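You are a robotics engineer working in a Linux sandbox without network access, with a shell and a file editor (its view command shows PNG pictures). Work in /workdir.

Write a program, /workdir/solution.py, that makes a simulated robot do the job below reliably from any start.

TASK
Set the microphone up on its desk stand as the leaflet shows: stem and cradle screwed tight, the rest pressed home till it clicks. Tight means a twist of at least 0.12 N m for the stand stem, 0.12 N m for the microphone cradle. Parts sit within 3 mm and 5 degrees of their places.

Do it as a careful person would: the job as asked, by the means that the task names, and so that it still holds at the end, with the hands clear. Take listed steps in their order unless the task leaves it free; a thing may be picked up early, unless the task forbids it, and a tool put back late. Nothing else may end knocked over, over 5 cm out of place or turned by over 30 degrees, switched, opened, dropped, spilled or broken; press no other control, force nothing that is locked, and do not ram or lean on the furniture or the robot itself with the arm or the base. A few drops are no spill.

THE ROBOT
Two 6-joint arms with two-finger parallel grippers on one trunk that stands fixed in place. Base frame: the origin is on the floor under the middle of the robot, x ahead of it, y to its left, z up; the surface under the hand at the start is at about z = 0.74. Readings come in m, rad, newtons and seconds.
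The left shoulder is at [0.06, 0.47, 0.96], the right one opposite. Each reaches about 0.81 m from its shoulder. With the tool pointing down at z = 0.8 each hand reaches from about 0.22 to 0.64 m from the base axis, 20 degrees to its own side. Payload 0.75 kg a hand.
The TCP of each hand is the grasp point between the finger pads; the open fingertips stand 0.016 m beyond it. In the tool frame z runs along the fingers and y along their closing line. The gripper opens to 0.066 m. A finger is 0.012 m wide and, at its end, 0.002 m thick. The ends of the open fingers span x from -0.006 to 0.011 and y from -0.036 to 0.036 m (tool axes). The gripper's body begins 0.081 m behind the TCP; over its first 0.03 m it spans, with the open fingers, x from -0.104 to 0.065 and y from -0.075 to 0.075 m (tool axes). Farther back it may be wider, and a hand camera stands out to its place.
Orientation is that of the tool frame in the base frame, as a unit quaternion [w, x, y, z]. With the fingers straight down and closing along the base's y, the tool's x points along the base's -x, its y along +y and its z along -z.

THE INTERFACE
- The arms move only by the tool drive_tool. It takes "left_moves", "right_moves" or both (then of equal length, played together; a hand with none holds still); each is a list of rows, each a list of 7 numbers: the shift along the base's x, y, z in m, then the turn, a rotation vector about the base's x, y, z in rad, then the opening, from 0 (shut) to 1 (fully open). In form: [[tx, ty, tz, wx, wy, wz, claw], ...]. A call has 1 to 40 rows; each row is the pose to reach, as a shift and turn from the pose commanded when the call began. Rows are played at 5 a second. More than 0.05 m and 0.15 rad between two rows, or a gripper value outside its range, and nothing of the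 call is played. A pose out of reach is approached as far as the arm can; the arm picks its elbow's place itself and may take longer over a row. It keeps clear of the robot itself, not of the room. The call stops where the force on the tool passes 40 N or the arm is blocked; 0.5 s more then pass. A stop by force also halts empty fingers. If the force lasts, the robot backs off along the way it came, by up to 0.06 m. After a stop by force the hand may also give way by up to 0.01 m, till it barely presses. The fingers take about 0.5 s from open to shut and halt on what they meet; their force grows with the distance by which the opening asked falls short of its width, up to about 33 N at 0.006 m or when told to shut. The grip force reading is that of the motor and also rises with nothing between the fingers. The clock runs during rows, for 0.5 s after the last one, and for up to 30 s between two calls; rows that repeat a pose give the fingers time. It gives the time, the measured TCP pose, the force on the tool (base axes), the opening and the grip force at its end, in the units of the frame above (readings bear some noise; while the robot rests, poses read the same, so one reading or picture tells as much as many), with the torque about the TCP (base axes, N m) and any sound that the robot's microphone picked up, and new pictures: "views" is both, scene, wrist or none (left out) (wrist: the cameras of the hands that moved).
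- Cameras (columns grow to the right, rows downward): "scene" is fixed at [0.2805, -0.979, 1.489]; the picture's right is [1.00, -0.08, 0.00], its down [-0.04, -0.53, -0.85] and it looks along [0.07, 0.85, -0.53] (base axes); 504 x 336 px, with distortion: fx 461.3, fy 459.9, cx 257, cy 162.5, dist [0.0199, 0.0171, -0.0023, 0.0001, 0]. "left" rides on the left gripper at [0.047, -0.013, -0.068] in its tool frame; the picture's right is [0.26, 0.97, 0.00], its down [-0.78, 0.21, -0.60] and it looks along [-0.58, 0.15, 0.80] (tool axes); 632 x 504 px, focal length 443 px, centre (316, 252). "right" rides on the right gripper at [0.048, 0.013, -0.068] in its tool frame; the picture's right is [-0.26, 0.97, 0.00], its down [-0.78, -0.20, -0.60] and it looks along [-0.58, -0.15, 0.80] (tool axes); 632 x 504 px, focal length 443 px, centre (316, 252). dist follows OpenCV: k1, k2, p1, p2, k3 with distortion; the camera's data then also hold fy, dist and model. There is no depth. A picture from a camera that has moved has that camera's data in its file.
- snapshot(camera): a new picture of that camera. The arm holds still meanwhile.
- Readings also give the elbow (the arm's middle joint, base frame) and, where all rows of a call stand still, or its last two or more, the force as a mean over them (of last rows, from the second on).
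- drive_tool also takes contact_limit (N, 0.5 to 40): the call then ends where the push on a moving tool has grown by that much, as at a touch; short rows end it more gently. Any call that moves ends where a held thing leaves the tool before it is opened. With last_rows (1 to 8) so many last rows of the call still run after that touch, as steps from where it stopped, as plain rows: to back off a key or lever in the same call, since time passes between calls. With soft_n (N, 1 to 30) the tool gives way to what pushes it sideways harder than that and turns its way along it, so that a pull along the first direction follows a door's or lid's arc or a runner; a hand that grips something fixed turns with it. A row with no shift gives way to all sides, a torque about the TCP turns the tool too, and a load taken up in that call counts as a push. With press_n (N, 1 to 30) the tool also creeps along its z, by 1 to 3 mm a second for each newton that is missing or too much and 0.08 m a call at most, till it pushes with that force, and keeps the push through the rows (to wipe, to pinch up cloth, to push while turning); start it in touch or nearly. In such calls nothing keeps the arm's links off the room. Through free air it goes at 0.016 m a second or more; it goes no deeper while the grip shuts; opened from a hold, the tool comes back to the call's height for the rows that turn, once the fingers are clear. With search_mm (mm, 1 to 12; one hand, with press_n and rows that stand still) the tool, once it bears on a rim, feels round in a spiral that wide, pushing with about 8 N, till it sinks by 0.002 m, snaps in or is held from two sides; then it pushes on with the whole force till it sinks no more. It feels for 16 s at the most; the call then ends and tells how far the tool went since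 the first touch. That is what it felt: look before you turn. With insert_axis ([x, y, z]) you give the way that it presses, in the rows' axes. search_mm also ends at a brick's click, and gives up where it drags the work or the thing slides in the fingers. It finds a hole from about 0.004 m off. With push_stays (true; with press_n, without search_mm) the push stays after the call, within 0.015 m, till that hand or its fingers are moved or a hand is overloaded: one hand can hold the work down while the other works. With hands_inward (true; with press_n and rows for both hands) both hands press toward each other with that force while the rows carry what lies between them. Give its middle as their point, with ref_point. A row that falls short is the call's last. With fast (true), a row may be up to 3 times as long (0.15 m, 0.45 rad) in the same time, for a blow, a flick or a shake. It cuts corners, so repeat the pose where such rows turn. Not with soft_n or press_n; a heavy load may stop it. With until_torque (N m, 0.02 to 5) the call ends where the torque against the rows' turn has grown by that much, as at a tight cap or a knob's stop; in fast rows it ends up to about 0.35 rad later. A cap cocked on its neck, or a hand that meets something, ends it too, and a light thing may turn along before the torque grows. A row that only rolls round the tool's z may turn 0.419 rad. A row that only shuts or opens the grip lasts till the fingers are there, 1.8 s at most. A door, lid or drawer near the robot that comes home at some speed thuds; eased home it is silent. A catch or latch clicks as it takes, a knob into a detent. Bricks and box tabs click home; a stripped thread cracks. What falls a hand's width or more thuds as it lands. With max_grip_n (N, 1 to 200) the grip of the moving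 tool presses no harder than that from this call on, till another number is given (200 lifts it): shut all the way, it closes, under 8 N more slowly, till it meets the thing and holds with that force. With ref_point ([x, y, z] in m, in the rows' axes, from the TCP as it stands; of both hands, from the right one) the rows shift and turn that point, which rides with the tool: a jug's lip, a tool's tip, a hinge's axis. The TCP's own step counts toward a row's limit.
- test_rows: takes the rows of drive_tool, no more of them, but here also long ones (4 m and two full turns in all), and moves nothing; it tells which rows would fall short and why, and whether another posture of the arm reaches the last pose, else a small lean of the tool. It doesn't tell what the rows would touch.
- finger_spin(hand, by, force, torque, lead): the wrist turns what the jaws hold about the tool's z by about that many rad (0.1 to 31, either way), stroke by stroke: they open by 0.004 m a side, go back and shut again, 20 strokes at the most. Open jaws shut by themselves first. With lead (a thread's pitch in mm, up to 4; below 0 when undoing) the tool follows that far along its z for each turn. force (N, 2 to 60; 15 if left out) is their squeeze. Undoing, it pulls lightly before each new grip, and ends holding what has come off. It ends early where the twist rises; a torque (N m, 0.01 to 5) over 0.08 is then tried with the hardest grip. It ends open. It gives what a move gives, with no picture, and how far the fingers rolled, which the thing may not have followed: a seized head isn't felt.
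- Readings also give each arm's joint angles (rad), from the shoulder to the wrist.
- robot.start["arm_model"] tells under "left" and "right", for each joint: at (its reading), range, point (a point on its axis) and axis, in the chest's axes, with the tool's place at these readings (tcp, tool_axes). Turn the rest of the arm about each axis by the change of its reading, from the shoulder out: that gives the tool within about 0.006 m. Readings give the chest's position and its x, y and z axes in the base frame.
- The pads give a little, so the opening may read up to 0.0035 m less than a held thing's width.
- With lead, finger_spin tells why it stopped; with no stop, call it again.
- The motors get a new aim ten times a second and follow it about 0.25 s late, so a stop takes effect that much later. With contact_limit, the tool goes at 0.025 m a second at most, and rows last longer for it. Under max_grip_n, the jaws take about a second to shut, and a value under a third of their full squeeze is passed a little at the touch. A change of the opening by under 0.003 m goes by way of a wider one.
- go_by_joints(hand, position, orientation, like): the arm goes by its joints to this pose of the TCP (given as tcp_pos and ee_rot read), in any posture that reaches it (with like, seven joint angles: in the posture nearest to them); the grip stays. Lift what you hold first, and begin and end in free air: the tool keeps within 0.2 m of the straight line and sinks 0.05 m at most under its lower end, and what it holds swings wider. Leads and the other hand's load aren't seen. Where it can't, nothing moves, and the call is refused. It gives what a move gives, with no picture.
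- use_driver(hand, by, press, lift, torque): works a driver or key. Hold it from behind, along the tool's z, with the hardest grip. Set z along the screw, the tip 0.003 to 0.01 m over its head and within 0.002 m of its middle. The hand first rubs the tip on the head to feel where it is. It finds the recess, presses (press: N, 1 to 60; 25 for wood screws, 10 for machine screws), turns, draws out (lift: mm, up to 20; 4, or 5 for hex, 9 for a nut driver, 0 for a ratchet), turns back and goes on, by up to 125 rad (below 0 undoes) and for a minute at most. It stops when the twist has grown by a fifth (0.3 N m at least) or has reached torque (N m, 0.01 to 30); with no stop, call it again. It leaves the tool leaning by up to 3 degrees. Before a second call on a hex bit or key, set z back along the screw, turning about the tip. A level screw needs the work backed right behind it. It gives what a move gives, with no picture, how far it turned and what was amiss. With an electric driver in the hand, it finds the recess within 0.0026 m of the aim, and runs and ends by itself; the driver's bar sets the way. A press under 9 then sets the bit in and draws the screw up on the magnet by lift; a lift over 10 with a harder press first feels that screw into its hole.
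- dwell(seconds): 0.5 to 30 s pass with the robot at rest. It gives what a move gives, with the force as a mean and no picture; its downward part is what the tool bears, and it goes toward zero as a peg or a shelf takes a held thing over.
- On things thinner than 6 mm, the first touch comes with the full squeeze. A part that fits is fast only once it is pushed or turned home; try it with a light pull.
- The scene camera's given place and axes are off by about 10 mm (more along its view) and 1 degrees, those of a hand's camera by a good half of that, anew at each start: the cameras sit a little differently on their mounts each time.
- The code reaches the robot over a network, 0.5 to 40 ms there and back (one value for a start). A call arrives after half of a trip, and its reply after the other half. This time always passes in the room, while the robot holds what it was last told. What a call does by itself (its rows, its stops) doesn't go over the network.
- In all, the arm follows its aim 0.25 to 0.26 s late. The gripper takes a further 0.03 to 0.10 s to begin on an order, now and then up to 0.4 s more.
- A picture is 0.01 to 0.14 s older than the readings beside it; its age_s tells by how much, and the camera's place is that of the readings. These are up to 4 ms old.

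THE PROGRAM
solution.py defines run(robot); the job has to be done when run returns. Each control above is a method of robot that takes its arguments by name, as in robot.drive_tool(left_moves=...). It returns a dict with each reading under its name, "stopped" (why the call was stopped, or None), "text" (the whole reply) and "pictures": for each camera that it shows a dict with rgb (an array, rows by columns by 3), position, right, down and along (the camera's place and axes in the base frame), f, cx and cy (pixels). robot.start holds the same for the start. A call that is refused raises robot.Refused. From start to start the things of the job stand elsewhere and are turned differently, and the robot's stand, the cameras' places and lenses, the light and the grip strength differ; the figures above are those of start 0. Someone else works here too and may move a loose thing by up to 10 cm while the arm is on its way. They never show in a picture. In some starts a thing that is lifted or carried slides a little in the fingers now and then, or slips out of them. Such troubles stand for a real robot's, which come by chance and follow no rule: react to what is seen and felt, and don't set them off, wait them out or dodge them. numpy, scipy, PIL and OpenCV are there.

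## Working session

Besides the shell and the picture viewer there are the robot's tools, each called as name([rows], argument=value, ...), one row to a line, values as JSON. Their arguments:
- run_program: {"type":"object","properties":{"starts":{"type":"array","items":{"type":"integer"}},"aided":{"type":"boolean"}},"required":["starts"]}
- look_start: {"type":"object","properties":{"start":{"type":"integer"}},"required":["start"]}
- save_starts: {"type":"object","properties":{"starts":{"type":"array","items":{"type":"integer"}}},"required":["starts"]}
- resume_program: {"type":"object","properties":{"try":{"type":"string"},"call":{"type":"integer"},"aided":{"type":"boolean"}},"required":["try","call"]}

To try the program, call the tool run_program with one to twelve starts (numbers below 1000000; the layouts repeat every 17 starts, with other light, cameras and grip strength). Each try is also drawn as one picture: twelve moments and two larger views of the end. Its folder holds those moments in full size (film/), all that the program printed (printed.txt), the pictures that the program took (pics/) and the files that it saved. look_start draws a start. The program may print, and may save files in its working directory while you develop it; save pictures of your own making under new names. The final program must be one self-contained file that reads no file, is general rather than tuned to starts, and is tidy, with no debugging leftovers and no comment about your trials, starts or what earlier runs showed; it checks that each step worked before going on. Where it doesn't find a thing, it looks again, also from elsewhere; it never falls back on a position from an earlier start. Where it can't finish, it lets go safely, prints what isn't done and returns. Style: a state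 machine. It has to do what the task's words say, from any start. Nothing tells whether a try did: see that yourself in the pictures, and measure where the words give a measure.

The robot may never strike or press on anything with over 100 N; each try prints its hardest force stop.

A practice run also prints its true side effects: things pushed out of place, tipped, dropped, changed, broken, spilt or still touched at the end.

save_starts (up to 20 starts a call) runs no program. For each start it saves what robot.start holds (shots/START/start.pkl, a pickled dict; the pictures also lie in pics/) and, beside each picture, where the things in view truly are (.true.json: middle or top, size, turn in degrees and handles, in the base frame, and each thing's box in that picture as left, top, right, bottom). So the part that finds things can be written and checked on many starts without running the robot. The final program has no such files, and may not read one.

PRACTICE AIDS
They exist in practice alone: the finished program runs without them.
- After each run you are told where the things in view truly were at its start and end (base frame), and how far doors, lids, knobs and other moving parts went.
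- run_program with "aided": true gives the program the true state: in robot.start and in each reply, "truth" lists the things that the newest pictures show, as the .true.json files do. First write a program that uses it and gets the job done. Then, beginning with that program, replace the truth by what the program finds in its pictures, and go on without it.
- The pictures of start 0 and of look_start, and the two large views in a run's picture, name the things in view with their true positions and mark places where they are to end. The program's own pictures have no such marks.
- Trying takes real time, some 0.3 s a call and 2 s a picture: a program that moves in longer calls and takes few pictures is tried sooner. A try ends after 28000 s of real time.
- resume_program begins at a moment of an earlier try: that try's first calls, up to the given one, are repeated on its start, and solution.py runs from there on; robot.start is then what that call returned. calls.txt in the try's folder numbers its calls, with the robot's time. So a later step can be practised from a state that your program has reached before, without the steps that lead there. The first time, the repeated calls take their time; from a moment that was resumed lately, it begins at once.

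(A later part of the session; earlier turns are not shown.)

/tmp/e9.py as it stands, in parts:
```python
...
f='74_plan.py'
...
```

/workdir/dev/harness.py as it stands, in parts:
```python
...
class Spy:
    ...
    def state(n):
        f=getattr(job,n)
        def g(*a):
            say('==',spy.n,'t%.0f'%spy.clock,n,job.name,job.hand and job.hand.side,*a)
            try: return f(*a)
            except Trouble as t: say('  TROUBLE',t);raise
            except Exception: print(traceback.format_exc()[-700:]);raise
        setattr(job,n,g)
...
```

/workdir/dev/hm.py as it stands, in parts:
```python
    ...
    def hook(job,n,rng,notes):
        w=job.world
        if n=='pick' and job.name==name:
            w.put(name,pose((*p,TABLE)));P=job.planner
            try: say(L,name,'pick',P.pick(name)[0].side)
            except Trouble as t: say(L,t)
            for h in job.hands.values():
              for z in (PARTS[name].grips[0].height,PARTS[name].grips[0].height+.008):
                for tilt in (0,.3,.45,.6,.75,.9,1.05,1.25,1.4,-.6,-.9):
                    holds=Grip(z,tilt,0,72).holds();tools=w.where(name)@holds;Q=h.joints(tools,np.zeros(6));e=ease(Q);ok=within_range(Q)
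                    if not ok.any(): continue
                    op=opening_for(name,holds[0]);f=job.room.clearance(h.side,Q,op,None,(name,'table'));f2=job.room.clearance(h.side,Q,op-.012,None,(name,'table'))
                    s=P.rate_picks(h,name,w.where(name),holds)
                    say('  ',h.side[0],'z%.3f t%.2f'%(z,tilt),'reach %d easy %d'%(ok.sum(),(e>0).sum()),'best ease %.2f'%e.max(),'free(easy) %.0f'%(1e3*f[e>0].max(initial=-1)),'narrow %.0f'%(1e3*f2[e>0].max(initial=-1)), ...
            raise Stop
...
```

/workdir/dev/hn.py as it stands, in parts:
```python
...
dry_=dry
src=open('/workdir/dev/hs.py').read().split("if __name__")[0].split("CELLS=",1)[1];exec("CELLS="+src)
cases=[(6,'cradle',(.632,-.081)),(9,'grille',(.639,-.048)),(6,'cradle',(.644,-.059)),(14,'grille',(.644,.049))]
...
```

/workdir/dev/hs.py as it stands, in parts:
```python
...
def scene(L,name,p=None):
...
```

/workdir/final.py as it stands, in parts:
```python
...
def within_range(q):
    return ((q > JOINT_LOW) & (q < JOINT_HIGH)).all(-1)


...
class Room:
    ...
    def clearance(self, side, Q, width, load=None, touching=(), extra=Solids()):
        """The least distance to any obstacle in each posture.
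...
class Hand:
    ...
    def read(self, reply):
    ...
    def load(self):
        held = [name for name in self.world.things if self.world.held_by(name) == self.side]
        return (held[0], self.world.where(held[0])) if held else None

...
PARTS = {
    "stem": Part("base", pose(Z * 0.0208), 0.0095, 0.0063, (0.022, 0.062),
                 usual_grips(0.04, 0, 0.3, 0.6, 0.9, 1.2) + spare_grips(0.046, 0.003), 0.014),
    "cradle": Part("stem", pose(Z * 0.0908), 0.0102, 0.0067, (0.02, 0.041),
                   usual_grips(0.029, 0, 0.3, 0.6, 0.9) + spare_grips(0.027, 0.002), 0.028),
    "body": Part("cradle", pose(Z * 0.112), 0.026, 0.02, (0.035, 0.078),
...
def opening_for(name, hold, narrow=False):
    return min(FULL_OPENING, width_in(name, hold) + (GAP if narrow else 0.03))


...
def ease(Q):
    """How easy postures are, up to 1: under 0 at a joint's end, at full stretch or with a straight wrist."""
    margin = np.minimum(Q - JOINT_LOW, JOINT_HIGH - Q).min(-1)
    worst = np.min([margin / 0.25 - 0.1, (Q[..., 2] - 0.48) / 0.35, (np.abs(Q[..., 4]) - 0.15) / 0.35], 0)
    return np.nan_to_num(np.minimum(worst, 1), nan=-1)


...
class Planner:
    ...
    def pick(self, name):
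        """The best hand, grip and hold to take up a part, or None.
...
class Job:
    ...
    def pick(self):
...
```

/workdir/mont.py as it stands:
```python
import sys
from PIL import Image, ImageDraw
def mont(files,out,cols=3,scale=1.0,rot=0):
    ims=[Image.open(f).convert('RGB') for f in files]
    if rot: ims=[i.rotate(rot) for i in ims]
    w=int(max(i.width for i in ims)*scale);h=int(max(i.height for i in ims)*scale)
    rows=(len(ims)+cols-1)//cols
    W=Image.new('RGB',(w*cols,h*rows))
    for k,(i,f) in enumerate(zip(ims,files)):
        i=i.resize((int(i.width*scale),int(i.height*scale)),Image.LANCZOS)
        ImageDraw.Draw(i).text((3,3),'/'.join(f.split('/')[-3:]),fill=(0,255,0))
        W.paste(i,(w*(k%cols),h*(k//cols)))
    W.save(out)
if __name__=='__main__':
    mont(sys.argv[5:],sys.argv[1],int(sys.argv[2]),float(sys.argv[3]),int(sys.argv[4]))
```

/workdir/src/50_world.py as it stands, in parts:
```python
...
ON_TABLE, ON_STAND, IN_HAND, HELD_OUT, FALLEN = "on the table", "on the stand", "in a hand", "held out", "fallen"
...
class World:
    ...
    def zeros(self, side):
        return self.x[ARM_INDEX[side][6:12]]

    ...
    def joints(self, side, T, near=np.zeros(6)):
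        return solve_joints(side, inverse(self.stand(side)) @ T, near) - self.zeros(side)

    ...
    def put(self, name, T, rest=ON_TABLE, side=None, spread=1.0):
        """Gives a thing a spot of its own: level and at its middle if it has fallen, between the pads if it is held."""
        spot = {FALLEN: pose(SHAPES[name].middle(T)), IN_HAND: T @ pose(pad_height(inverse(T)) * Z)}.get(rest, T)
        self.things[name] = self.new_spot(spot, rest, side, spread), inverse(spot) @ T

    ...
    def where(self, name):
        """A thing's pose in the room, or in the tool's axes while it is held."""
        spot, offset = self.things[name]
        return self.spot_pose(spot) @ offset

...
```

run_program(starts=[0,3,6,9,12,14])

```text
start 0: the program ran to its end; ended at 961 s after 558 calls; force stops 0; side effects: none; picture: runs/066_start0/film.png
truly, at the start (base frame, m): stand stem middle [0.481, 0.239, 0.78], turned -10.0 degrees; microphone cradle middle [0.312, -0.148, 0.763], turned 145.0 degrees; microphone body middle [0.344, -0.064, 0.799], turned 163.0 degrees; mesh grille middle [0.54, 0.062, 0.766], turned -33.0 degrees; pop shield middle [0.413, 0.164, 0.869], turned -58.0 degrees; shield holder middle [0.413, 0.164, 0.752], turned -58.0 degrees; new valve middle [0.45, 0.32, 0.791], turned -90.0 degrees; thumb nut middle [0.456, 0.427, 0.892], turned -90.0 degrees; stand base middle [0.44, 0.022, 0.758], turned -90.0 degrees; cassette album middle [0.435, -0.335, 0.774], turned -22.0 degrees; valve holder middle [0.45, 0.32, 0.751], turned -90.0 degrees; brown mailer left inner wall middle [0.265, -0.373, 0.741], turned to 0.0 degrees (shut 90.0, open 0.0); valve guard middle [0.456, 0.495, 0.859], turned -90.0 degrees; milky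 valve middle [0.456, 0.469, 0.828], turned -90.0 degrees; preamp gain knob middle [0.413, 0.431, 0.764], turned to -140.0 degrees (shut -140.0, open 140.0); brown mailer left wall top middle [0.265, -0.413, 0.741], turned to 0.0 degrees (shut 90.0, open 0.0)
truly, at the end (base frame, m): stand stem middle [0.438, 0.034, 0.801], turned 102.0 degrees; microphone cradle middle [0.438, 0.034, 0.854], turned -130.0 degrees; microphone body middle [0.438, 0.034, 0.91], turned -134.0 degrees; mesh grille middle [0.438, 0.034, 0.962], turned -3.0 degrees; pop shield middle [0.437, -0.026, 0.882], turned 90.0 degrees; thumb nut middle [0.456, 0.427, 0.892], turned -90.0 degrees; thumb nut middle [0.456, 0.563, 0.892], turned -90.0 degrees; valve guard middle [0.456, 0.495, 0.859], turned -90.0 degrees; milky valve middle [0.456, 0.469, 0.828], turned -90.0 degrees; brown mailer left outer wall middle [0.265, -0.454, 0.741], turned to -0.0 degrees (shut 90.0, open 0.0); brown mailer left wall top middle [0.265, -0.413, 0.741], turned to 0.0 degrees (shut 90.0, open 0.0); brown mailer left back ear middle [0.358, -0.47, 0.741], turned to 0.0 degrees (shut 90.0, open 0.0); brown mailer left inner wall middle [0.265, -0.373, 0.741], turned to 0.0 degrees (shut 90.0, open 0.0); brown mailer back wall middle [0.359, -0.58, 0.741], turned to -0.0 degrees (shut 90.0, open 0.0); new valve middle [0.45, 0.32, 0.791], turned -90.0 degrees; cassette album middle [0.435, -0.335, 0.774], turned -22.0 degrees
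truly, parts that move: brown mailer left inner wall turns from 90 (shut) to 0 (open) degrees: 0 at the start, 0 to 0 on the way, 0 at the end; preamp gain knob turns from -140 (shut) to 140 (open) degrees: -140 at the start, -140 to -140 on the way, -140 at the end; brown mailer left wall top turns from 90 (shut) to 0 (open) degrees: 0 at the start, 0 to 0 on the way, 0 at the end; brown mailer left lid wing turns from 90 (shut) to 0 (open) degrees: 0 at the start, 0 to 0 on the way, 0 at the end; brown mailer left back ear turns from 90 (shut) to 0 (open) degrees: 0 at the start, 0 to 0 on the way, 0 at the end; brown mailer lid turns from 90 (shut) to 0 (open) degrees: -0 at the start, -0 to -0 on the way, -0 at the end; brown mailer left outer wall turns from 90 (shut) to 0 (open) degrees: -0 at the start, -0 to -0 on the way, -0 at the end; brown mailer left front ear turns from 90 (shut) to 0 (open) degrees: -0 at the start, -0 to -0 on the way, -0 at the end
sinks stem 0.9 left
aside body
sinks body 0.9 right
put body [ 0.467 -0.186  0.74 ] lean 0
sinks cradle 1.05 left
sinks body 0.75 right
aside shield
put shield [ 0.447 -0.136  0.749] lean 91
sinks grille 0.9 left
Trouble: the grille is not where it was
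sinks grille 0.9 left
Trouble: the grille is not where it was
The microphone is set up.
558 calls, cpu 106, 326 MB ['done', 'done', 'done', 'done', 'done']

start 3: the program ran to its end; ended at 1028 s after 620 calls; force stops 0; side effects: none; picture: runs/066_start3/film.png
truly, at the start (base frame, m): stand stem middle [0.464, -0.267, 0.78], turned -80.0 degrees; microphone cradle middle [0.386, -0.007, 0.763], turned 41.0 degrees; microphone body middle [0.394, -0.177, 0.799], turned 175.0 degrees; mesh grille middle [0.548, 0.103, 0.766], turned -54.0 degrees; pop shield middle [0.598, 0.024, 0.869], turned -68.0 degrees; thumb nut middle [0.506, 0.327, 0.892], turned -90.0 degrees; new valve middle [0.5, 0.22, 0.791], turned -90.0 degrees; valve holder middle [0.5, 0.22, 0.751], turned -90.0 degrees; valve guard middle [0.506, 0.395, 0.859], turned -90.0 degrees; preamp gain knob middle [0.463, 0.331, 0.764], turned to -140.0 degrees (shut -140.0, open 140.0); stand base middle [0.49, -0.078, 0.758], turned -90.0 degrees; valve middle [0.506, 0.421, 0.828], turned -90.0 degrees; shield holder middle [0.598, 0.024, 0.752], turned -68.0 degrees; valve preamp middle [0.53, 0.395, 0.817], turned -90.0 degrees
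truly, at the end (base frame, m): stand stem middle [0.482, -0.075, 0.801], turned 19.0 degrees; microphone cradle middle [0.482, -0.075, 0.854], turned 30.0 degrees; microphone body middle [0.482, -0.075, 0.91], turned 152.0 degrees; mesh grille middle [0.482, -0.075, 0.962], turned -85.0 degrees; pop shield middle [0.48, -0.134, 0.882], turned 89.0 degrees; valve guard middle [0.506, 0.395, 0.859], turned -90.0 degrees; thumb nut middle [0.506, 0.327, 0.892], turned -90.0 degrees; brown mailer left inner wall middle [0.315, -0.473, 0.741], turned to 0.0 degrees (shut 90.0, open 0.0); brown mailer left wall top middle [0.315, -0.513, 0.741], turned to 0.0 degrees (shut 90.0, open 0.0); brown mailer left outer wall middle [0.315, -0.554, 0.741], turned to -0.0 degrees (shut 90.0, open 0.0); brown mailer left front ear middle [0.222, -0.57, 0.741], turned to -0.0 degrees (shut 90.0, open 0.0); milky valve middle [0.506, 0.369, 0.828], turned -90.0 degrees; cassette album middle [0.485, -0.435, 0.774], turned -22.0 degrees; brown mailer left back ear middle [0.408, -0.57, 0.741], turned to 0.0 degrees (shut 90.0, open 0.0); brown mailer front wall middle [0.221, -0.68, 0.741], turned to -0.0 degrees (shut 90.0, open 0.0); brown mailer middle [0.315, -0.68, 0.741], turned -90.0 degrees
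truly, parts that move: preamp gain knob turns from -140 (shut) to 140 (open) degrees: -140 at the start, -140 to -140 on the way, -140 at the end; brown mailer left inner wall turns from 90 (shut) to 0 (open) degrees: 0 at the start, 0 to 0 on the way, 0 at the end; brown mailer left wall top turns from 90 (shut) to 0 (open) degrees: 0 at the start, 0 to 0 on the way, 0 at the end; brown mailer left back ear turns from 90 (shut) to 0 (open) degrees: 0 at the start, 0 to 0 on the way, 0 at the end; brown mailer left outer wall turns from 90 (shut) to 0 (open) degrees: -0 at the start, -0 to -0 on the way, -0 at the end; brown mailer left lid wing turns from 90 (shut) to 0 (open) degrees: 0 at the start, 0 to 0 on the way, 0 at the end; brown mailer back wall turns from 90 (shut) to 0 (open) degrees: -0 at the start, -0 to -0 on the way, -0 at the end; brown mailer lid turns from 90 (shut) to 0 (open) degrees: -0 at the start, -0 to -0 on the way, -0 at the end
sinks stem 0.9 right
aside body
sinks body 0.9 right
put body [ 0.352 -0.216  0.74 ] lean 0
sinks cradle 1.05 right
Trouble: the cradle is not where it was
sinks cradle 1.05 right
Trouble: the cradle is not where it was
sinks body 1.05 right
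aside shield
put shield [ 0.199 -0.074  0.749] lean 91
sinks grille 0.75 left
Trouble: the grille is not where it was
sinks grille 0.75 left
Trouble: the grille is not where it was
The microphone is set up.
620 calls, cpu 132, 328 MB ['done', 'done', 'done', 'done', 'done']

start 6: the program ran to its end; ended at 1082 s after 602 calls; force stops 0; side effects: none; picture: runs/066_start6/film.png
truly, at the start (base frame, m): stand stem middle [0.535, 0.212, 0.78], turned -17.0 degrees; microphone cradle middle [0.588, -0.049, 0.763], turned 168.0 degrees; microphone body middle [0.625, -0.136, 0.799], turned 174.0 degrees; mesh grille middle [0.328, -0.178, 0.766], turned -19.0 degrees; pop shield middle [0.468, 0.143, 0.869], turned -70.0 degrees; thumb nut middle [0.456, 0.513, 0.892], turned -90.0 degrees; stand base middle [0.44, -0.028, 0.758], turned -90.0 degrees; valve guard middle [0.456, 0.445, 0.859], turned -90.0 degrees; valve middle [0.456, 0.471, 0.828], turned -90.0 degrees; scrap tray middle [0.47, 0.625, 0.754], turned -88.0 degrees; cassette album middle [0.435, -0.385, 0.774], turned -22.0 degrees; milky valve middle [0.456, 0.419, 0.828], turned -90.0 degrees; thumb nut middle [0.456, 0.377, 0.892], turned -90.0 degrees; brown mailer left inner wall middle [0.265, -0.423, 0.741], turned to 0.0 degrees (shut 90.0, open 0.0); valve preamp middle [0.48, 0.445, 0.817], turned -90.0 degrees; shield holder middle [0.468, 0.143, 0.752], turned -70.0 degrees
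truly, at the end (base frame, m): stand stem middle [0.431, -0.034, 0.801], turned 85.0 degrees; microphone cradle middle [0.431, -0.034, 0.854], turned -75.0 degrees; microphone body middle [0.431, -0.034, 0.91], turned -143.0 degrees; mesh grille middle [0.431, -0.034, 0.962], turned -87.0 degrees; pop shield middle [0.428, -0.094, 0.882], turned 87.0 degrees; thumb nut middle [0.456, 0.513, 0.892], turned -90.0 degrees; valve guard middle [0.456, 0.445, 0.859], turned -90.0 degrees; thumb nut middle [0.456, 0.377, 0.892], turned -90.0 degrees; valve middle [0.456, 0.471, 0.828], turned -90.0 degrees; milky valve middle [0.456, 0.419, 0.828], turned -90.0 degrees; brown mailer left inner wall middle [0.265, -0.423, 0.741], turned to 0.0 degrees (shut 90.0, open 0.0); brown mailer left back ear middle [0.358, -0.52, 0.741], turned to 0.0 degrees (shut 90.0, open 0.0); preamp gain knob middle [0.413, 0.381, 0.764], turned to -140.0 degrees (shut -140.0, open 140.0); cassette album middle [0.435, -0.385, 0.774], turned -22.0 degrees; valve preamp middle [0.48, 0.445, 0.817], turned -90.0 degrees; brown mailer left lid wing middle [0.451, -0.525, 0.741], turned to 0.0 degrees (shut 90.0, open 0.0)
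truly, parts that move: brown mailer left inner wall turns from 90 (shut) to 0 (open) degrees: 0 at the start, 0 to 0 on the way, 0 at the end; preamp gain knob turns from -140 (shut) to 140 (open) degrees: -140 at the start, -140 to -140 on the way, -140 at the end; brown mailer left lid wing turns from 90 (shut) to 0 (open) degrees: 0 at the start, 0 to 0 on the way, 0 at the end; brown mailer lid turns from 90 (shut) to 0 (open) degrees: -0 at the start, -0 to -0 on the way, -0 at the end; brown mailer tuck flap turns from 90 (shut) to 0 (open) degrees: -0 at the start, -0 to -0 on the way, -0 at the end; brown mailer left back ear turns from 90 (shut) to 0 (open) degrees: 0 at the start, 0 to 0 on the way, 0 at the end; brown mailer left wall top turns from 90 (shut) to 0 (open) degrees: 0 at the start, 0 to 0 on the way, 0 at the end; brown mailer left outer wall turns from 90 (shut) to 0 (open) degrees: -0 at the start, -0 to -0 on the way, -0 at the end
sinks stem 0.9 left
aside body
sinks body 0.9 right
put body [ 0.614 -0.217  0.74 ] lean 0
sinks cradle 0.75 right
Trouble: the cradle is not where it was
sinks cradle 1.05 right
Trouble: the cradle is not where it was
sinks body 1.05 right
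aside shield
put shield [0.321 0.109 0.749] lean 91
sinks grille 0.9 right
Trouble: the grille is not where it was
sinks grille 0.75 right
Trouble: the grille is not where it was
The microphone is set up.
602 calls, cpu 143, 324 MB ['done', 'done', 'done', 'done', 'done']

start 9: the program ran to its end; ended at 1337 s after 850 calls; force stops 0; side effects: none; picture: runs/066_start9/film.png
truly, at the start (base frame, m): stand stem middle [0.37, 0.029, 0.78], turned -51.0 degrees; microphone cradle middle [0.335, -0.163, 0.763], turned 38.0 degrees; microphone body middle [0.589, -0.225, 0.799], turned -130.0 degrees; mesh grille middle [0.636, -0.145, 0.766], turned -166.0 degrees; pop shield middle [0.524, -0.005, 0.869], turned -27.0 degrees; thumb nut middle [0.506, 0.277, 0.892], turned -90.0 degrees; new valve middle [0.5, 0.17, 0.791], turned -90.0 degrees; shield holder middle [0.524, -0.005, 0.752], turned -27.0 degrees; valve holder middle [0.5, 0.17, 0.751], turned -90.0 degrees; valve guard middle [0.506, 0.345, 0.859], turned -90.0 degrees; stand base middle [0.49, -0.128, 0.758], turned -90.0 degrees; cassette album middle [0.485, -0.485, 0.774], turned -22.0 degrees; brown mailer left inner wall middle [0.315, -0.523, 0.741], turned to 0.0 degrees (shut 90.0, open 0.0); valve preamp middle [0.53, 0.345, 0.817], turned -90.0 degrees; brown mailer left wall top middle [0.315, -0.563, 0.741], turned to 0.0 degrees (shut 90.0, open 0.0)
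truly, at the end (base frame, m): stand stem middle [0.49, -0.12, 0.801], turned -78.0 degrees; microphone cradle middle [0.49, -0.12, 0.854], turned 53.0 degrees; microphone body middle [0.49, -0.12, 0.91], turned -126.0 degrees; mesh grille middle [0.586, -0.067, 0.759], turned -60.0 degrees; pop shield middle [0.287, -0.035, 0.746], turned -97.0 degrees; brown mailer left inner wall middle [0.315, -0.523, 0.741], turned to 0.0 degrees (shut 90.0, open 0.0); brown mailer left wall top middle [0.315, -0.563, 0.741], turned to 0.0 degrees (shut 90.0, open 0.0); brown mailer left outer wall middle [0.315, -0.604, 0.741], turned to -0.0 degrees (shut 90.0, open 0.0); brown mailer left front ear middle [0.222, -0.62, 0.741], turned to -0.0 degrees (shut 90.0, open 0.0); cassette album middle [0.485, -0.485, 0.774], turned -22.0 degrees; brown mailer left back ear middle [0.408, -0.62, 0.741], turned to 0.0 degrees (shut 90.0, open 0.0); brown mailer front wall middle [0.221, -0.73, 0.741], turned to -0.0 degrees (shut 90.0, open 0.0)
truly, parts that move: brown mailer left inner wall turns from 90 (shut) to 0 (open) degrees: 0 at the start, 0 to 0 on the way, 0 at the end; brown mailer left wall top turns from 90 (shut) to 0 (open) degrees: 0 at the start, 0 to 0 on the way, 0 at the end; brown mailer left outer wall turns from 90 (shut) to 0 (open) degrees: -0 at the start, -0 to -0 on the way, -0 at the end; brown mailer left back ear turns from 90 (shut) to 0 (open) degrees: 0 at the start, 0 to 0 on the way, 0 at the end; brown mailer left lid wing turns from 90 (shut) to 0 (open) degrees: 0 at the start, 0 to 0 on the way, 0 at the end; brown mailer left front ear turns from 90 (shut) to 0 (open) degrees: -0 at the start, -0 to -0 on the way, -0 at the end; brown mailer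 back wall turns from 90 (shut) to 0 (open) degrees: -0 at the start, -0 to -0 on the way, -0 at the end; preamp gain knob turns from -140 (shut) to 140 (open) degrees: -140 at the start, -140 to -140 on the way, -140 at the end
sinks stem 0.75 right
aside body
sinks body 0.75 right
put body [ 0.59  -0.268  0.74 ] lean 0
sinks cradle 1.05 right
sinks body 1.05 right
aside shield
put shield [ 0.23  -0.077  0.749] lean 91
sinks grille 0.9 right
Trouble: the grille is not where it was
sinks grille 0.75 right
Trouble: the grille is not where it was
Trouble: the right hand was stopped: stopped in row 5 (right hand): the held thing left the tool; the commanded pose is now the measured one
aside shield
put shield [ 0.248 -0.107  0.749] lean 91
aside shield
put shield [ 0.213 -0.088  0.749] lean 91
aside shield
put shield [ 0.204 -0.096  0.749] lean 91
aside shield
put shield [ 0.197 -0.108  0.749] lean 91
aside shield
put shield [ 0.235 -0.15   0.749] lean 91
aside shield
put shield [ 0.245 -0.153  0.749] lean 91
aside shield
put shield [ 0.289 -0.157  0.749] lean 91
aside shield
Trouble: the shield has slipped out
aside shield
put shield [ 0.274 -0.164  0.749] lean 91
Not done: the grille is not put on; the shield is not put on.
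850 calls, cpu 205, 328 MB ['done', 'done', 'done', 'not put on', 'not put on']

start 12: the program ran to its end; ended at 797 s after 461 calls; force stops 0; side effects: none; picture: runs/066_start12/film.png
truly, at the start (base frame, m): stand stem middle [0.315, 0.055, 0.78], turned -27.0 degrees; microphone cradle middle [0.561, -0.055, 0.763], turned -27.0 degrees; microphone body middle [0.483, 0.14, 0.799], turned 121.0 degrees; mesh grille middle [0.292, 0.14, 0.766], turned 41.0 degrees; pop shield middle [0.451, 0.211, 0.869], turned -67.0 degrees; thumb nut middle [0.456, 0.427, 0.892], turned -90.0 degrees; new valve middle [0.45, 0.32, 0.791], turned -90.0 degrees; shield holder middle [0.451, 0.211, 0.752], turned -67.0 degrees; valve guard middle [0.456, 0.495, 0.859], turned -90.0 degrees; valve holder middle [0.45, 0.32, 0.751], turned -90.0 degrees; milky valve middle [0.456, 0.469, 0.828], turned -90.0 degrees; preamp gain knob middle [0.413, 0.431, 0.764], turned to -140.0 degrees (shut -140.0, open 140.0); valve middle [0.456, 0.521, 0.828], turned -90.0 degrees; thumb nut middle [0.456, 0.563, 0.892], turned -90.0 degrees; stand base middle [0.44, 0.022, 0.758], turned -90.0 degrees; valve preamp middle [0.48, 0.495, 0.817], turned -90.0 degrees
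truly, at the end (base frame, m): stand stem middle [0.434, 0.037, 0.801], turned -60.0 degrees; microphone cradle middle [0.434, 0.037, 0.854], turned -19.0 degrees; microphone body middle [0.434, 0.037, 0.91], turned 80.0 degrees; mesh grille middle [0.292, 0.14, 0.766], turned 41.0 degrees; pop shield middle [0.432, 0.311, 0.778], turned 14.0 degrees; thumb nut middle [0.456, 0.427, 0.892], turned -90.0 degrees; thumb nut middle [0.456, 0.563, 0.892], turned -90.0 degrees; valve guard middle [0.456, 0.495, 0.859], turned -90.0 degrees; milky valve middle [0.456, 0.469, 0.828], turned -90.0 degrees; valve middle [0.456, 0.521, 0.828], turned -90.0 degrees; brown mailer left outer wall middle [0.265, -0.454, 0.741], turned to -0.0 degrees (shut 90.0, open 0.0); brown mailer left wall top middle [0.265, -0.413, 0.741], turned to 0.0 degrees (shut 90.0, open 0.0); brown mailer left back ear middle [0.358, -0.47, 0.741], turned to 0.0 degrees (shut 90.0, open 0.0); brown mailer middle [0.265, -0.58, 0.741], turned -90.0 degrees; brown mailer left inner wall middle [0.265, -0.373, 0.741], turned to 0.0 degrees (shut 90.0, open 0.0); brown mailer back wall middle [0.359, -0.58, 0.741], turned to -0.0 degrees (shut 90.0, open 0.0)
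truly, parts that move: preamp gain knob turns from -140 (shut) to 140 (open) degrees: -140 at the start, -140 to -140 on the way, -140 at the end; brown mailer left back ear turns from 90 (shut) to 0 (open) degrees: 0 at the start, 0 to 0 on the way, 0 at the end; brown mailer left lid wing turns from 90 (shut) to 0 (open) degrees: 0 at the start, 0 to 0 on the way, 0 at the end; brown mailer left wall top turns from 90 (shut) to 0 (open) degrees: 0 at the start, 0 to 0 on the way, 0 at the end; brown mailer left inner wall turns from 90 (shut) to 0 (open) degrees: 0 at the start, 0 to 0 on the way, 0 at the end; brown mailer left outer wall turns from 90 (shut) to 0 (open) degrees: -0 at the start, -0 to -0 on the way, -0 at the end; brown mailer tuck flap turns from 90 (shut) to 0 (open) degrees: -0 at the start, -0 to -0 on the way, -0 at the end; brown mailer left front ear turns from 90 (shut) to 0 (open) degrees: -0 at the start, -0 to -0 on the way, -0 at the end
sinks stem 0.75 right
aside body
sinks body 0.9 left
put body [0.556 0.141 0.74 ] lean 0
sinks cradle 0.75 right
sinks body 0.75 left
aside shield
Trouble: there is no place to put the shield down
Trouble: there is no place to put the shield down
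Trouble: there is no place to put the shield down
Trouble: there is no place to put the shield down
Trouble: there is no place to put the shield down
Trouble: there is no place to put the shield down
Trouble: there is no place to put the shield down
Trouble: there is no place to put the shield down
Not done: the grille is not put on; the shield is not put on.
461 calls, cpu 76, 321 MB ['done', 'done', 'done', 'not put on', 'not put on']

start 14: the program ran to its end; ended at 999 s after 608 calls; force stops 0; side effects: none; picture: runs/066_start14/film.png
truly, at the start (base frame, m): stand stem middle [0.571, 0.233, 0.78], turned -68.0 degrees; microphone cradle middle [0.364, -0.009, 0.763], turned -68.0 degrees; microphone body middle [0.558, -0.108, 0.799], turned 34.0 degrees; mesh grille middle [0.59, 0.077, 0.766], turned -131.0 degrees; pop shield middle [0.426, 0.204, 0.869], turned -43.0 degrees; shield holder middle [0.426, 0.204, 0.752], turned -43.0 degrees; cassette album middle [0.485, -0.285, 0.774], turned -22.0 degrees; stand base middle [0.49, 0.072, 0.758], turned -90.0 degrees; brown mailer left inner wall middle [0.315, -0.323, 0.741], turned to 0.0 degrees (shut 90.0, open 0.0); new valve middle [0.5, 0.37, 0.791], turned -90.0 degrees; brown mailer left wall top middle [0.315, -0.363, 0.741], turned to 0.0 degrees (shut 90.0, open 0.0); valve holder middle [0.5, 0.37, 0.751], turned -90.0 degrees; brown mailer left outer wall middle [0.315, -0.404, 0.741], turned to -0.0 degrees (shut 90.0, open 0.0); brown mailer left back ear middle [0.408, -0.42, 0.741], turned to 0.0 degrees (shut 90.0, open 0.0)
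truly, at the end (base frame, m): stand stem middle [0.488, 0.082, 0.801], turned 18.0 degrees; microphone cradle middle [0.488, 0.082, 0.854], turned -97.0 degrees; microphone body middle [0.488, 0.082, 0.91], turned 95.0 degrees; mesh grille middle [0.488, 0.082, 0.962], turned -76.0 degrees; pop shield middle [0.489, 0.022, 0.882], turned 91.0 degrees; brown mailer front wall middle [0.221, -0.53, 0.741], turned to -0.0 degrees (shut 90.0, open 0.0); brown mailer left front ear middle [0.222, -0.42, 0.741], turned to -0.0 degrees (shut 90.0, open 0.0); brown mailer middle [0.315, -0.53, 0.741], turned -90.0 degrees; brown mailer left outer wall middle [0.315, -0.404, 0.741], turned to -0.0 degrees (shut 90.0, open 0.0); brown mailer left wall top middle [0.315, -0.363, 0.741], turned to 0.0 degrees (shut 90.0, open 0.0); brown mailer right front ear middle [0.222, -0.64, 0.741], turned to -0.0 degrees (shut 90.0, open 0.0); brown mailer back wall middle [0.409, -0.53, 0.741], turned to -0.0 degrees (shut 90.0, open 0.0); brown mailer left back ear middle [0.408, -0.42, 0.741], turned to 0.0 degrees (shut 90.0, open 0.0); brown mailer left inner wall middle [0.315, -0.323, 0.741], turned to 0.0 degrees (shut 90.0, open 0.0); brown mailer right outer wall middle [0.315, -0.656, 0.741], turned to -0.0 degrees (shut 90.0, open 0.0); brown mailer right back ear middle [0.408, -0.64, 0.741], turned to 0.0 degrees (shut 90.0, open 0.0)
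truly, parts that move: brown mailer left inner wall turns from 90 (shut) to 0 (open) degrees: 0 at the start, 0 to 0 on the way, 0 at the end; brown mailer left wall top turns from 90 (shut) to 0 (open) degrees: 0 at the start, 0 to 0 on the way, 0 at the end; brown mailer left outer wall turns from 90 (shut) to 0 (open) degrees: -0 at the start, -0 to -0 on the way, -0 at the end; brown mailer left back ear turns from 90 (shut) to 0 (open) degrees: 0 at the start, 0 to 0 on the way, 0 at the end; preamp gain knob turns from -140 (shut) to 140 (open) degrees: -140 at the start, -140 to -140 on the way, -140 at the end; brown mailer left lid wing turns from 90 (shut) to 0 (open) degrees: 0 at the start, 0 to 0 on the way, 0 at the end; brown mailer lid turns from 90 (shut) to 0 (open) degrees: -0 at the start, -0 to -0 on the way, -0 at the end; brown mailer back wall turns from 90 (shut) to 0 (open) degrees: -0 at the start, -0 to -0 on the way, -0 at the end
sinks stem 0.75 left
aside body
sinks body 0.9 right
put body [ 0.56  -0.107  0.74 ] lean 0
sinks cradle 1.05 right
sinks body 1.05 right
aside shield
put shield [ 0.242 -0.077  0.749] lean 91
sinks grille 0.75 left
Trouble: the grille is not where it was
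sinks grille 0.9 left
Trouble: the grille is not where it was
The microphone is set up.
608 calls, cpu 114, 327 MB ['done', 'done', 'done', 'done', 'done']
```

```bash
cd /workdir; grep -n -B4 -A1 "TROUBLE" runs/066_start0/log.txt | cut -c1-150 | head -30;  grep -n -B3 "TROUBLE" runs/066_start3/log.txt | cut -c1-150 | head -20; echo; awk '/pick grille/{f=1} f' runs/066_start9/log.txt | grep -v "follow" | cut -c1-170 | sed -n 1,75p
```

```text
220-     follow F0.2 Fz 10.3 off[107.9   8.3   1.7]
221-     follow F2.2 Fz 11.7 off[108.3   8.4   1.8]
222-== 440 t765 pick grille left
223-  v75 c444 l grille q0.62/21 d[0.2 1.1 0. ][0. 0. 0.]
224:  TROUBLE the grille is not where it was
225-== 444 t776 recover grille left
--
233-  shows grille 3 0.4 [0.542 0.059 0.786] 175.0
234-  shows grille 3 0.37 [0.542 0.06  0.785] 176.0
235-== 456 t794 pick grille left
236-  v79 c459 l grille q0.57/22 d[ 0.3  0.6 -0.1][0. 0. 0.]
237:  TROUBLE the grille is not where it was
238-== 459 t804 recover grille left
101-     follow F2.2 Fz 10.7 off[ 143.5 -122.2 -111.7]
102-== 211 t375 pick cradle right
103-  v45 c214 r cradle None
104:  TROUBLE the cradle is not where it was
--
115-  shows cradle 3 0.26 [ 0.379 -0.008  0.795] 171.0
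116-== 226 t400 pick cradle right
117-  v49 c229 r cradle None
118:  TROUBLE the cradle is not where it was
--
271-     follow F2.2 Fz 12.6 off[ -53.5 -277.9    2.3]
272-== 491 t827 pick grille left
273-  v88 c494 l grille q0.69/19 d[ 0.4 -0.5  0. ][0. 0. 0.]
274:  TROUBLE the grille is not where it was
--
281-  shows grille 3 0.33 [0.539 0.106 0.789] 177.0
282-== 506 t854 pick grille left
283-  v92 c509 l grille q0.69/19 d[ 0.3 -0.3  0. ][0. 0. 0.]
284:  TROUBLE the grille is not where it was

== 406 t683 pick grille right
== 406 t683 clear_way grille right
== 406 t683 pick shield right
  v72 c410 l shield q0.68/117 d[ 0.8  0.4 -0.2][0.  0.1 0.5]
  shows shield 1 0.44 [ 0.528 -0.006  0.74 ] 0.0
  v73 c413 l shield q0.63/81 d[-0.6  0.   0.2][ 0.  -0.1 -0.3]
     grip w0.0057
  v74 c417 l shield q0.71/35 d[ 0.1 -0.2  0.3][-0.3 -0.1  0. ]
== 417 t702 put_down shield left
== 441 t738 pick grille left
  v77 c445 r grille q0.35/25 d[0.9 0.1 0. ][0. 0. 0.]
  TROUBLE the grille is not where it was
== 445 t749 recover grille left
== 449 t756 find grille left
  shows grille 3 0.53 [ 0.639 -0.146  0.74 ] 0.0
  shows grille 3 0.24 [ 0.657 -0.123  0.759] 93.0
  shows grille 3 0.4 [ 0.637 -0.148  0.787] 179.0
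  shows grille 3 0.2 [ 0.72  -0.063  0.786] 144.0
== 457 t768 pick grille left
  v81 c460 r grille q0.42/29 d[ 0.5 -0.5 -0.3][0. 0. 0.]
  TROUBLE the grille is not where it was
== 460 t780 recover grille left
== 464 t786 find grille left
  shows grille 3 0.53 [ 0.639 -0.147  0.74 ] 0.0
  shows grille 3 0.27 [ 0.495 -0.119  0.947] 1.0
  shows grille 3 0.33 [ 0.756 -0.136  0.765] 87.0
  shows grille 3 0.23 [ 0.754 -0.171  0.764] 87.0
  shows grille 3 0.35 [ 0.638 -0.148  0.784] 175.0
  shows grille 3 0.21 [ 0.741 -0.056  0.791] 170.0
== 472 t801 pick grille left
  v85 c475 r grille q0.51/120 d[ 1.4  0.7 -0. ][0. 0. 0.]
  shows grille 1 0.51 [ 0.64  -0.146  0.74 ] 0.0
  v86 c478 r grille q0.41/118 d[-0.4 -0.2 -0.2][0. 0. 0.]
     grip w0.0352
  v87 c481 r grille q0.51/108 d[-0.6  0.5  0.6][0.1 0.  0. ]
== 481 t817 carry grille right
  ! 484 stopped in row 5 (right hand): the held thing left the tool; the commanded pose is now the measured one thud
  TROUBLE the right hand was stopped: stopped in row 5 (right hand): the held thing left the tool; the commanded pose is now the measured one
== 484 t824 recover grille right
     grip w0.0000
== 489 t831 find grille right
  shows grille 3 0.24 [ 0.583 -0.073  0.74 ] 0.0
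  shows grille 3 0.2 [ 0.492 -0.12   0.938] 1.0
  shows grille 3 0.5 [ 0.612 -0.055  0.758] 90.0
  shows grille 3 0.29 [ 0.57  -0.078  0.757] 88.0
  shows grille 3 0.23 [ 0.566 -0.077  0.759] 90.0
  shows grille 3 0.41 [ 0.613 -0.055  0.758] 90.0
  shows grille 3 0.28 [ 0.571 -0.075  0.759] 90.0
  shows grille 3 0.27 [ 0.583 -0.069  0.756] 88.0
  shows grille 3 0.34 [ 0.603 -0.061  0.758] 89.0
  shows grille 3 0.41 [ 0.613 -0.055  0.758] 90.0
  shows grille 3 0.26 [ 0.573 -0.067  0.759] 90.0
  shows grille 3 0.24 [ 0.551 -0.046  0.791] 172.0
  shows grille 3 0.24 [ 0.55  -0.046  0.791] 171.0
== 502 t861 pick grille right
== 502 t861 clear_way grille right
== 502 t861 pick shield right
  v94 c505 r shield q0.72/137 d[ 0.7 -0.8  0.3][-0.2 -0.3 -0.2]
  v95 c508 r shield q0.60/90 d[-0.1  0.4  0.6][0.  0.  0.2]
     grip w0.0152
  v96 c519 r shield q0.57/75 d[-0.1 -4.3 -0.1][-0.8 -0.2 -0.3]
== 519 t890 put_down shield right
== 544 t923 pick grille right
== 544 t923 clear_way grille right
== 544 t923 pick shield right
  v99 c547 r shield q0.71/137 d[ 0.4 -0.  -0.3][ 0.7 -0.3  0.1]
  v100 c550 r shield q0.54/91 d[-0.4 -0.1  0.1][0.  0.1 0.3]
     grip w0.0150
  v101 c561 r shield q0.60/75 d[-0.1 -1.2  0.1][-0.4 -0.3 -0.3]
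== 561 t942 put_down shield right
== 586 t975 pick grille right
== 586 t975 clear_way grille right
== 586 t975 pick shield right
  v104 c589 r shield q0.70/141 d[ 0.3  0.  -0.3][ 0.1 -0.2  0.1]
  v105 c592 r shield q0.55/90 d[-0.9 -0.3  1.1][0.  0.3 0.3]
```

```bash
cd /workdir; python mont.py /tmp/m.png 3 0.7 0 runs/066_start0/ov/075.jpg runs/066_start3/ov/045.jpg runs/066_start9/ov/077.jpg runs/066_start9/ov/085.jpg runs/066_start9/ov/087.jpg runs/066_start3/ov/088.jpg; grep -n "def shows" -A22 src/50_world.py; grep -n "SEEN" src/50_world.py src/40_picture.py | head
cat > dev/ho.py <<'EOF'
__name__='x';exec(open('/workdir/dev/hs.py').read())
L,name=9,'grille'
st=pickle.load(open('/workdir/runs/066_start9/state.pkl','rb'))
job=scene(L,name);w=job.world;P=job.planner;job.room.clutter=st['clutter']
w.put('grille',st['things']['grille'],FALLEN);del w.things['shield']
print(w.where('grille').round(2));print(P.pick(name))
for h in job.hands.values():
    for g in PARTS[name].grips:
        holds=g.holds();tools=w.where(name)@holds;Q=h.joints(tools,np.zeros(6));e=ease(Q);ok=within_range(Q)
        if not ok.any(): continue
        op=opening_for(name,holds[0],True);f=job.room.clearance(h.side,Q,op,None,(name,'table'))
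        print(h.side[0],g.height,g.tilt,'reach %d easy %d'%(ok.sum(),(e>0).sum()),'best ease %.2f'%e.max(),'free(easy) %.0f'%(1e3*f[e>0].max(initial=-1)),'free(reach) %.0f'%(1e3*f[ok].max()), Q[ok][f[ok].argmax()].round(2))
EOF
export OMP_NUM_THREADS=1 OPENBLAS_NUM_THREADS=1; timeout 300 python dev/ho.py
```

```text
237:    def shows(self, views, name):
238-        """The usual quality of a thing in those views that have it in sight, or None."""
239-        qualities = [quality for view in views if (quality := self.quality(view, name)) is not None]
240-        return np.median(qualities) / SHAPES[name].plain if qualities else None
241-
242-    def likely_poses(self, view, name, swivels):
243-        """Poses before the camera to which a thing's spot may have been shifted, turned or have slid in the fingers.
244-
245-        They come in sets, the likelier first.
246-        """
247-        spot, expected = self.things[name][0], self.before_camera(view, name)
248-        poses = [expected @ pose(SHIFTS[spot.rest])]
249-        if name == "base":
250-            poses.append(expected @ swivels)
251-        if spot.side:
252-            poses.append(inverse(self.mount(spot.side)) @ SLIDES @ self.spot_pose(spot))
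253-        yield np.vstack(poses)
254-        if spot.side:
255-            yield np.vstack(inverse(self.mount(spot.side)) @ SWINGS[:, None] @ self.spot_pose(spot) @ FAR_SHIFTS)
256-
257-    def refit(self, view, name, swivels=SWIVELS):
258-        """Fits a thing anew to a close view, also some way off where it is expected. Returns whether it shows."""
259-        spot, expected = self.things[name][0], self.before_camera(view, name)
src/50_world.py:8:SEEN, CLEARLY_SEEN, SURELY_SEEN = 0.22, 0.34, 0.45
src/50_world.py:223:                    if seen and seen.quality > SEEN:
src/50_world.py:275:            if fits and fits[0].quality > CLEARLY_SEEN:
src/50_world.py:277:        if not fits or fits[0].quality < SEEN:
[[-0.    0.5  -0.87  0.61]
 [ 0.   -0.87 -0.5  -0.06]
 [-1.   -0.    0.    0.76]
 [ 0.    0.    0.    1.  ]]
None
r 0.024 0.6 reach 28 easy 26 best ease 0.71 free(easy) -32 free(reach) -32 [ 0.52  1.06  1.35 -0.86 -0.61 -1.6 ]
r 0.024 0.9 reach 20 easy 18 best ease 0.74 free(easy) -12 free(reach) -12 [0.51 1.03 1.16 1.23 0.51 2.36]
r 0.024 0.3 reach 29 easy 26 best ease 0.48 free(easy) -46 free(reach) -46 [ 0.79  1.14  1.34  0.71 -0.82  1.83]
r 0.026 0.9 reach 21 easy 19 best ease 0.75 free(easy) -10 free(reach) -10 [0.53 1.   1.19 1.12 0.44 2.42]
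r 0.026 1.05 reach 15 easy 13 best ease 0.51 free(easy) -4 free(reach) -4 [0.49 1.08 1.   0.92 0.7  2.66]
r 0.026 -0.9 reach 22 easy 21 best ease 0.77 free(easy) -2 free(reach) -2 [ 0.55  0.99  1.17  0.92  0.4  -0.57]
r 0.026 -1.05 reach 18 easy 16 best ease 0.59 free(easy) 4 free(reach) 4 [ 0.56  1.04  0.98  0.5   0.62 -0.2 ]
```

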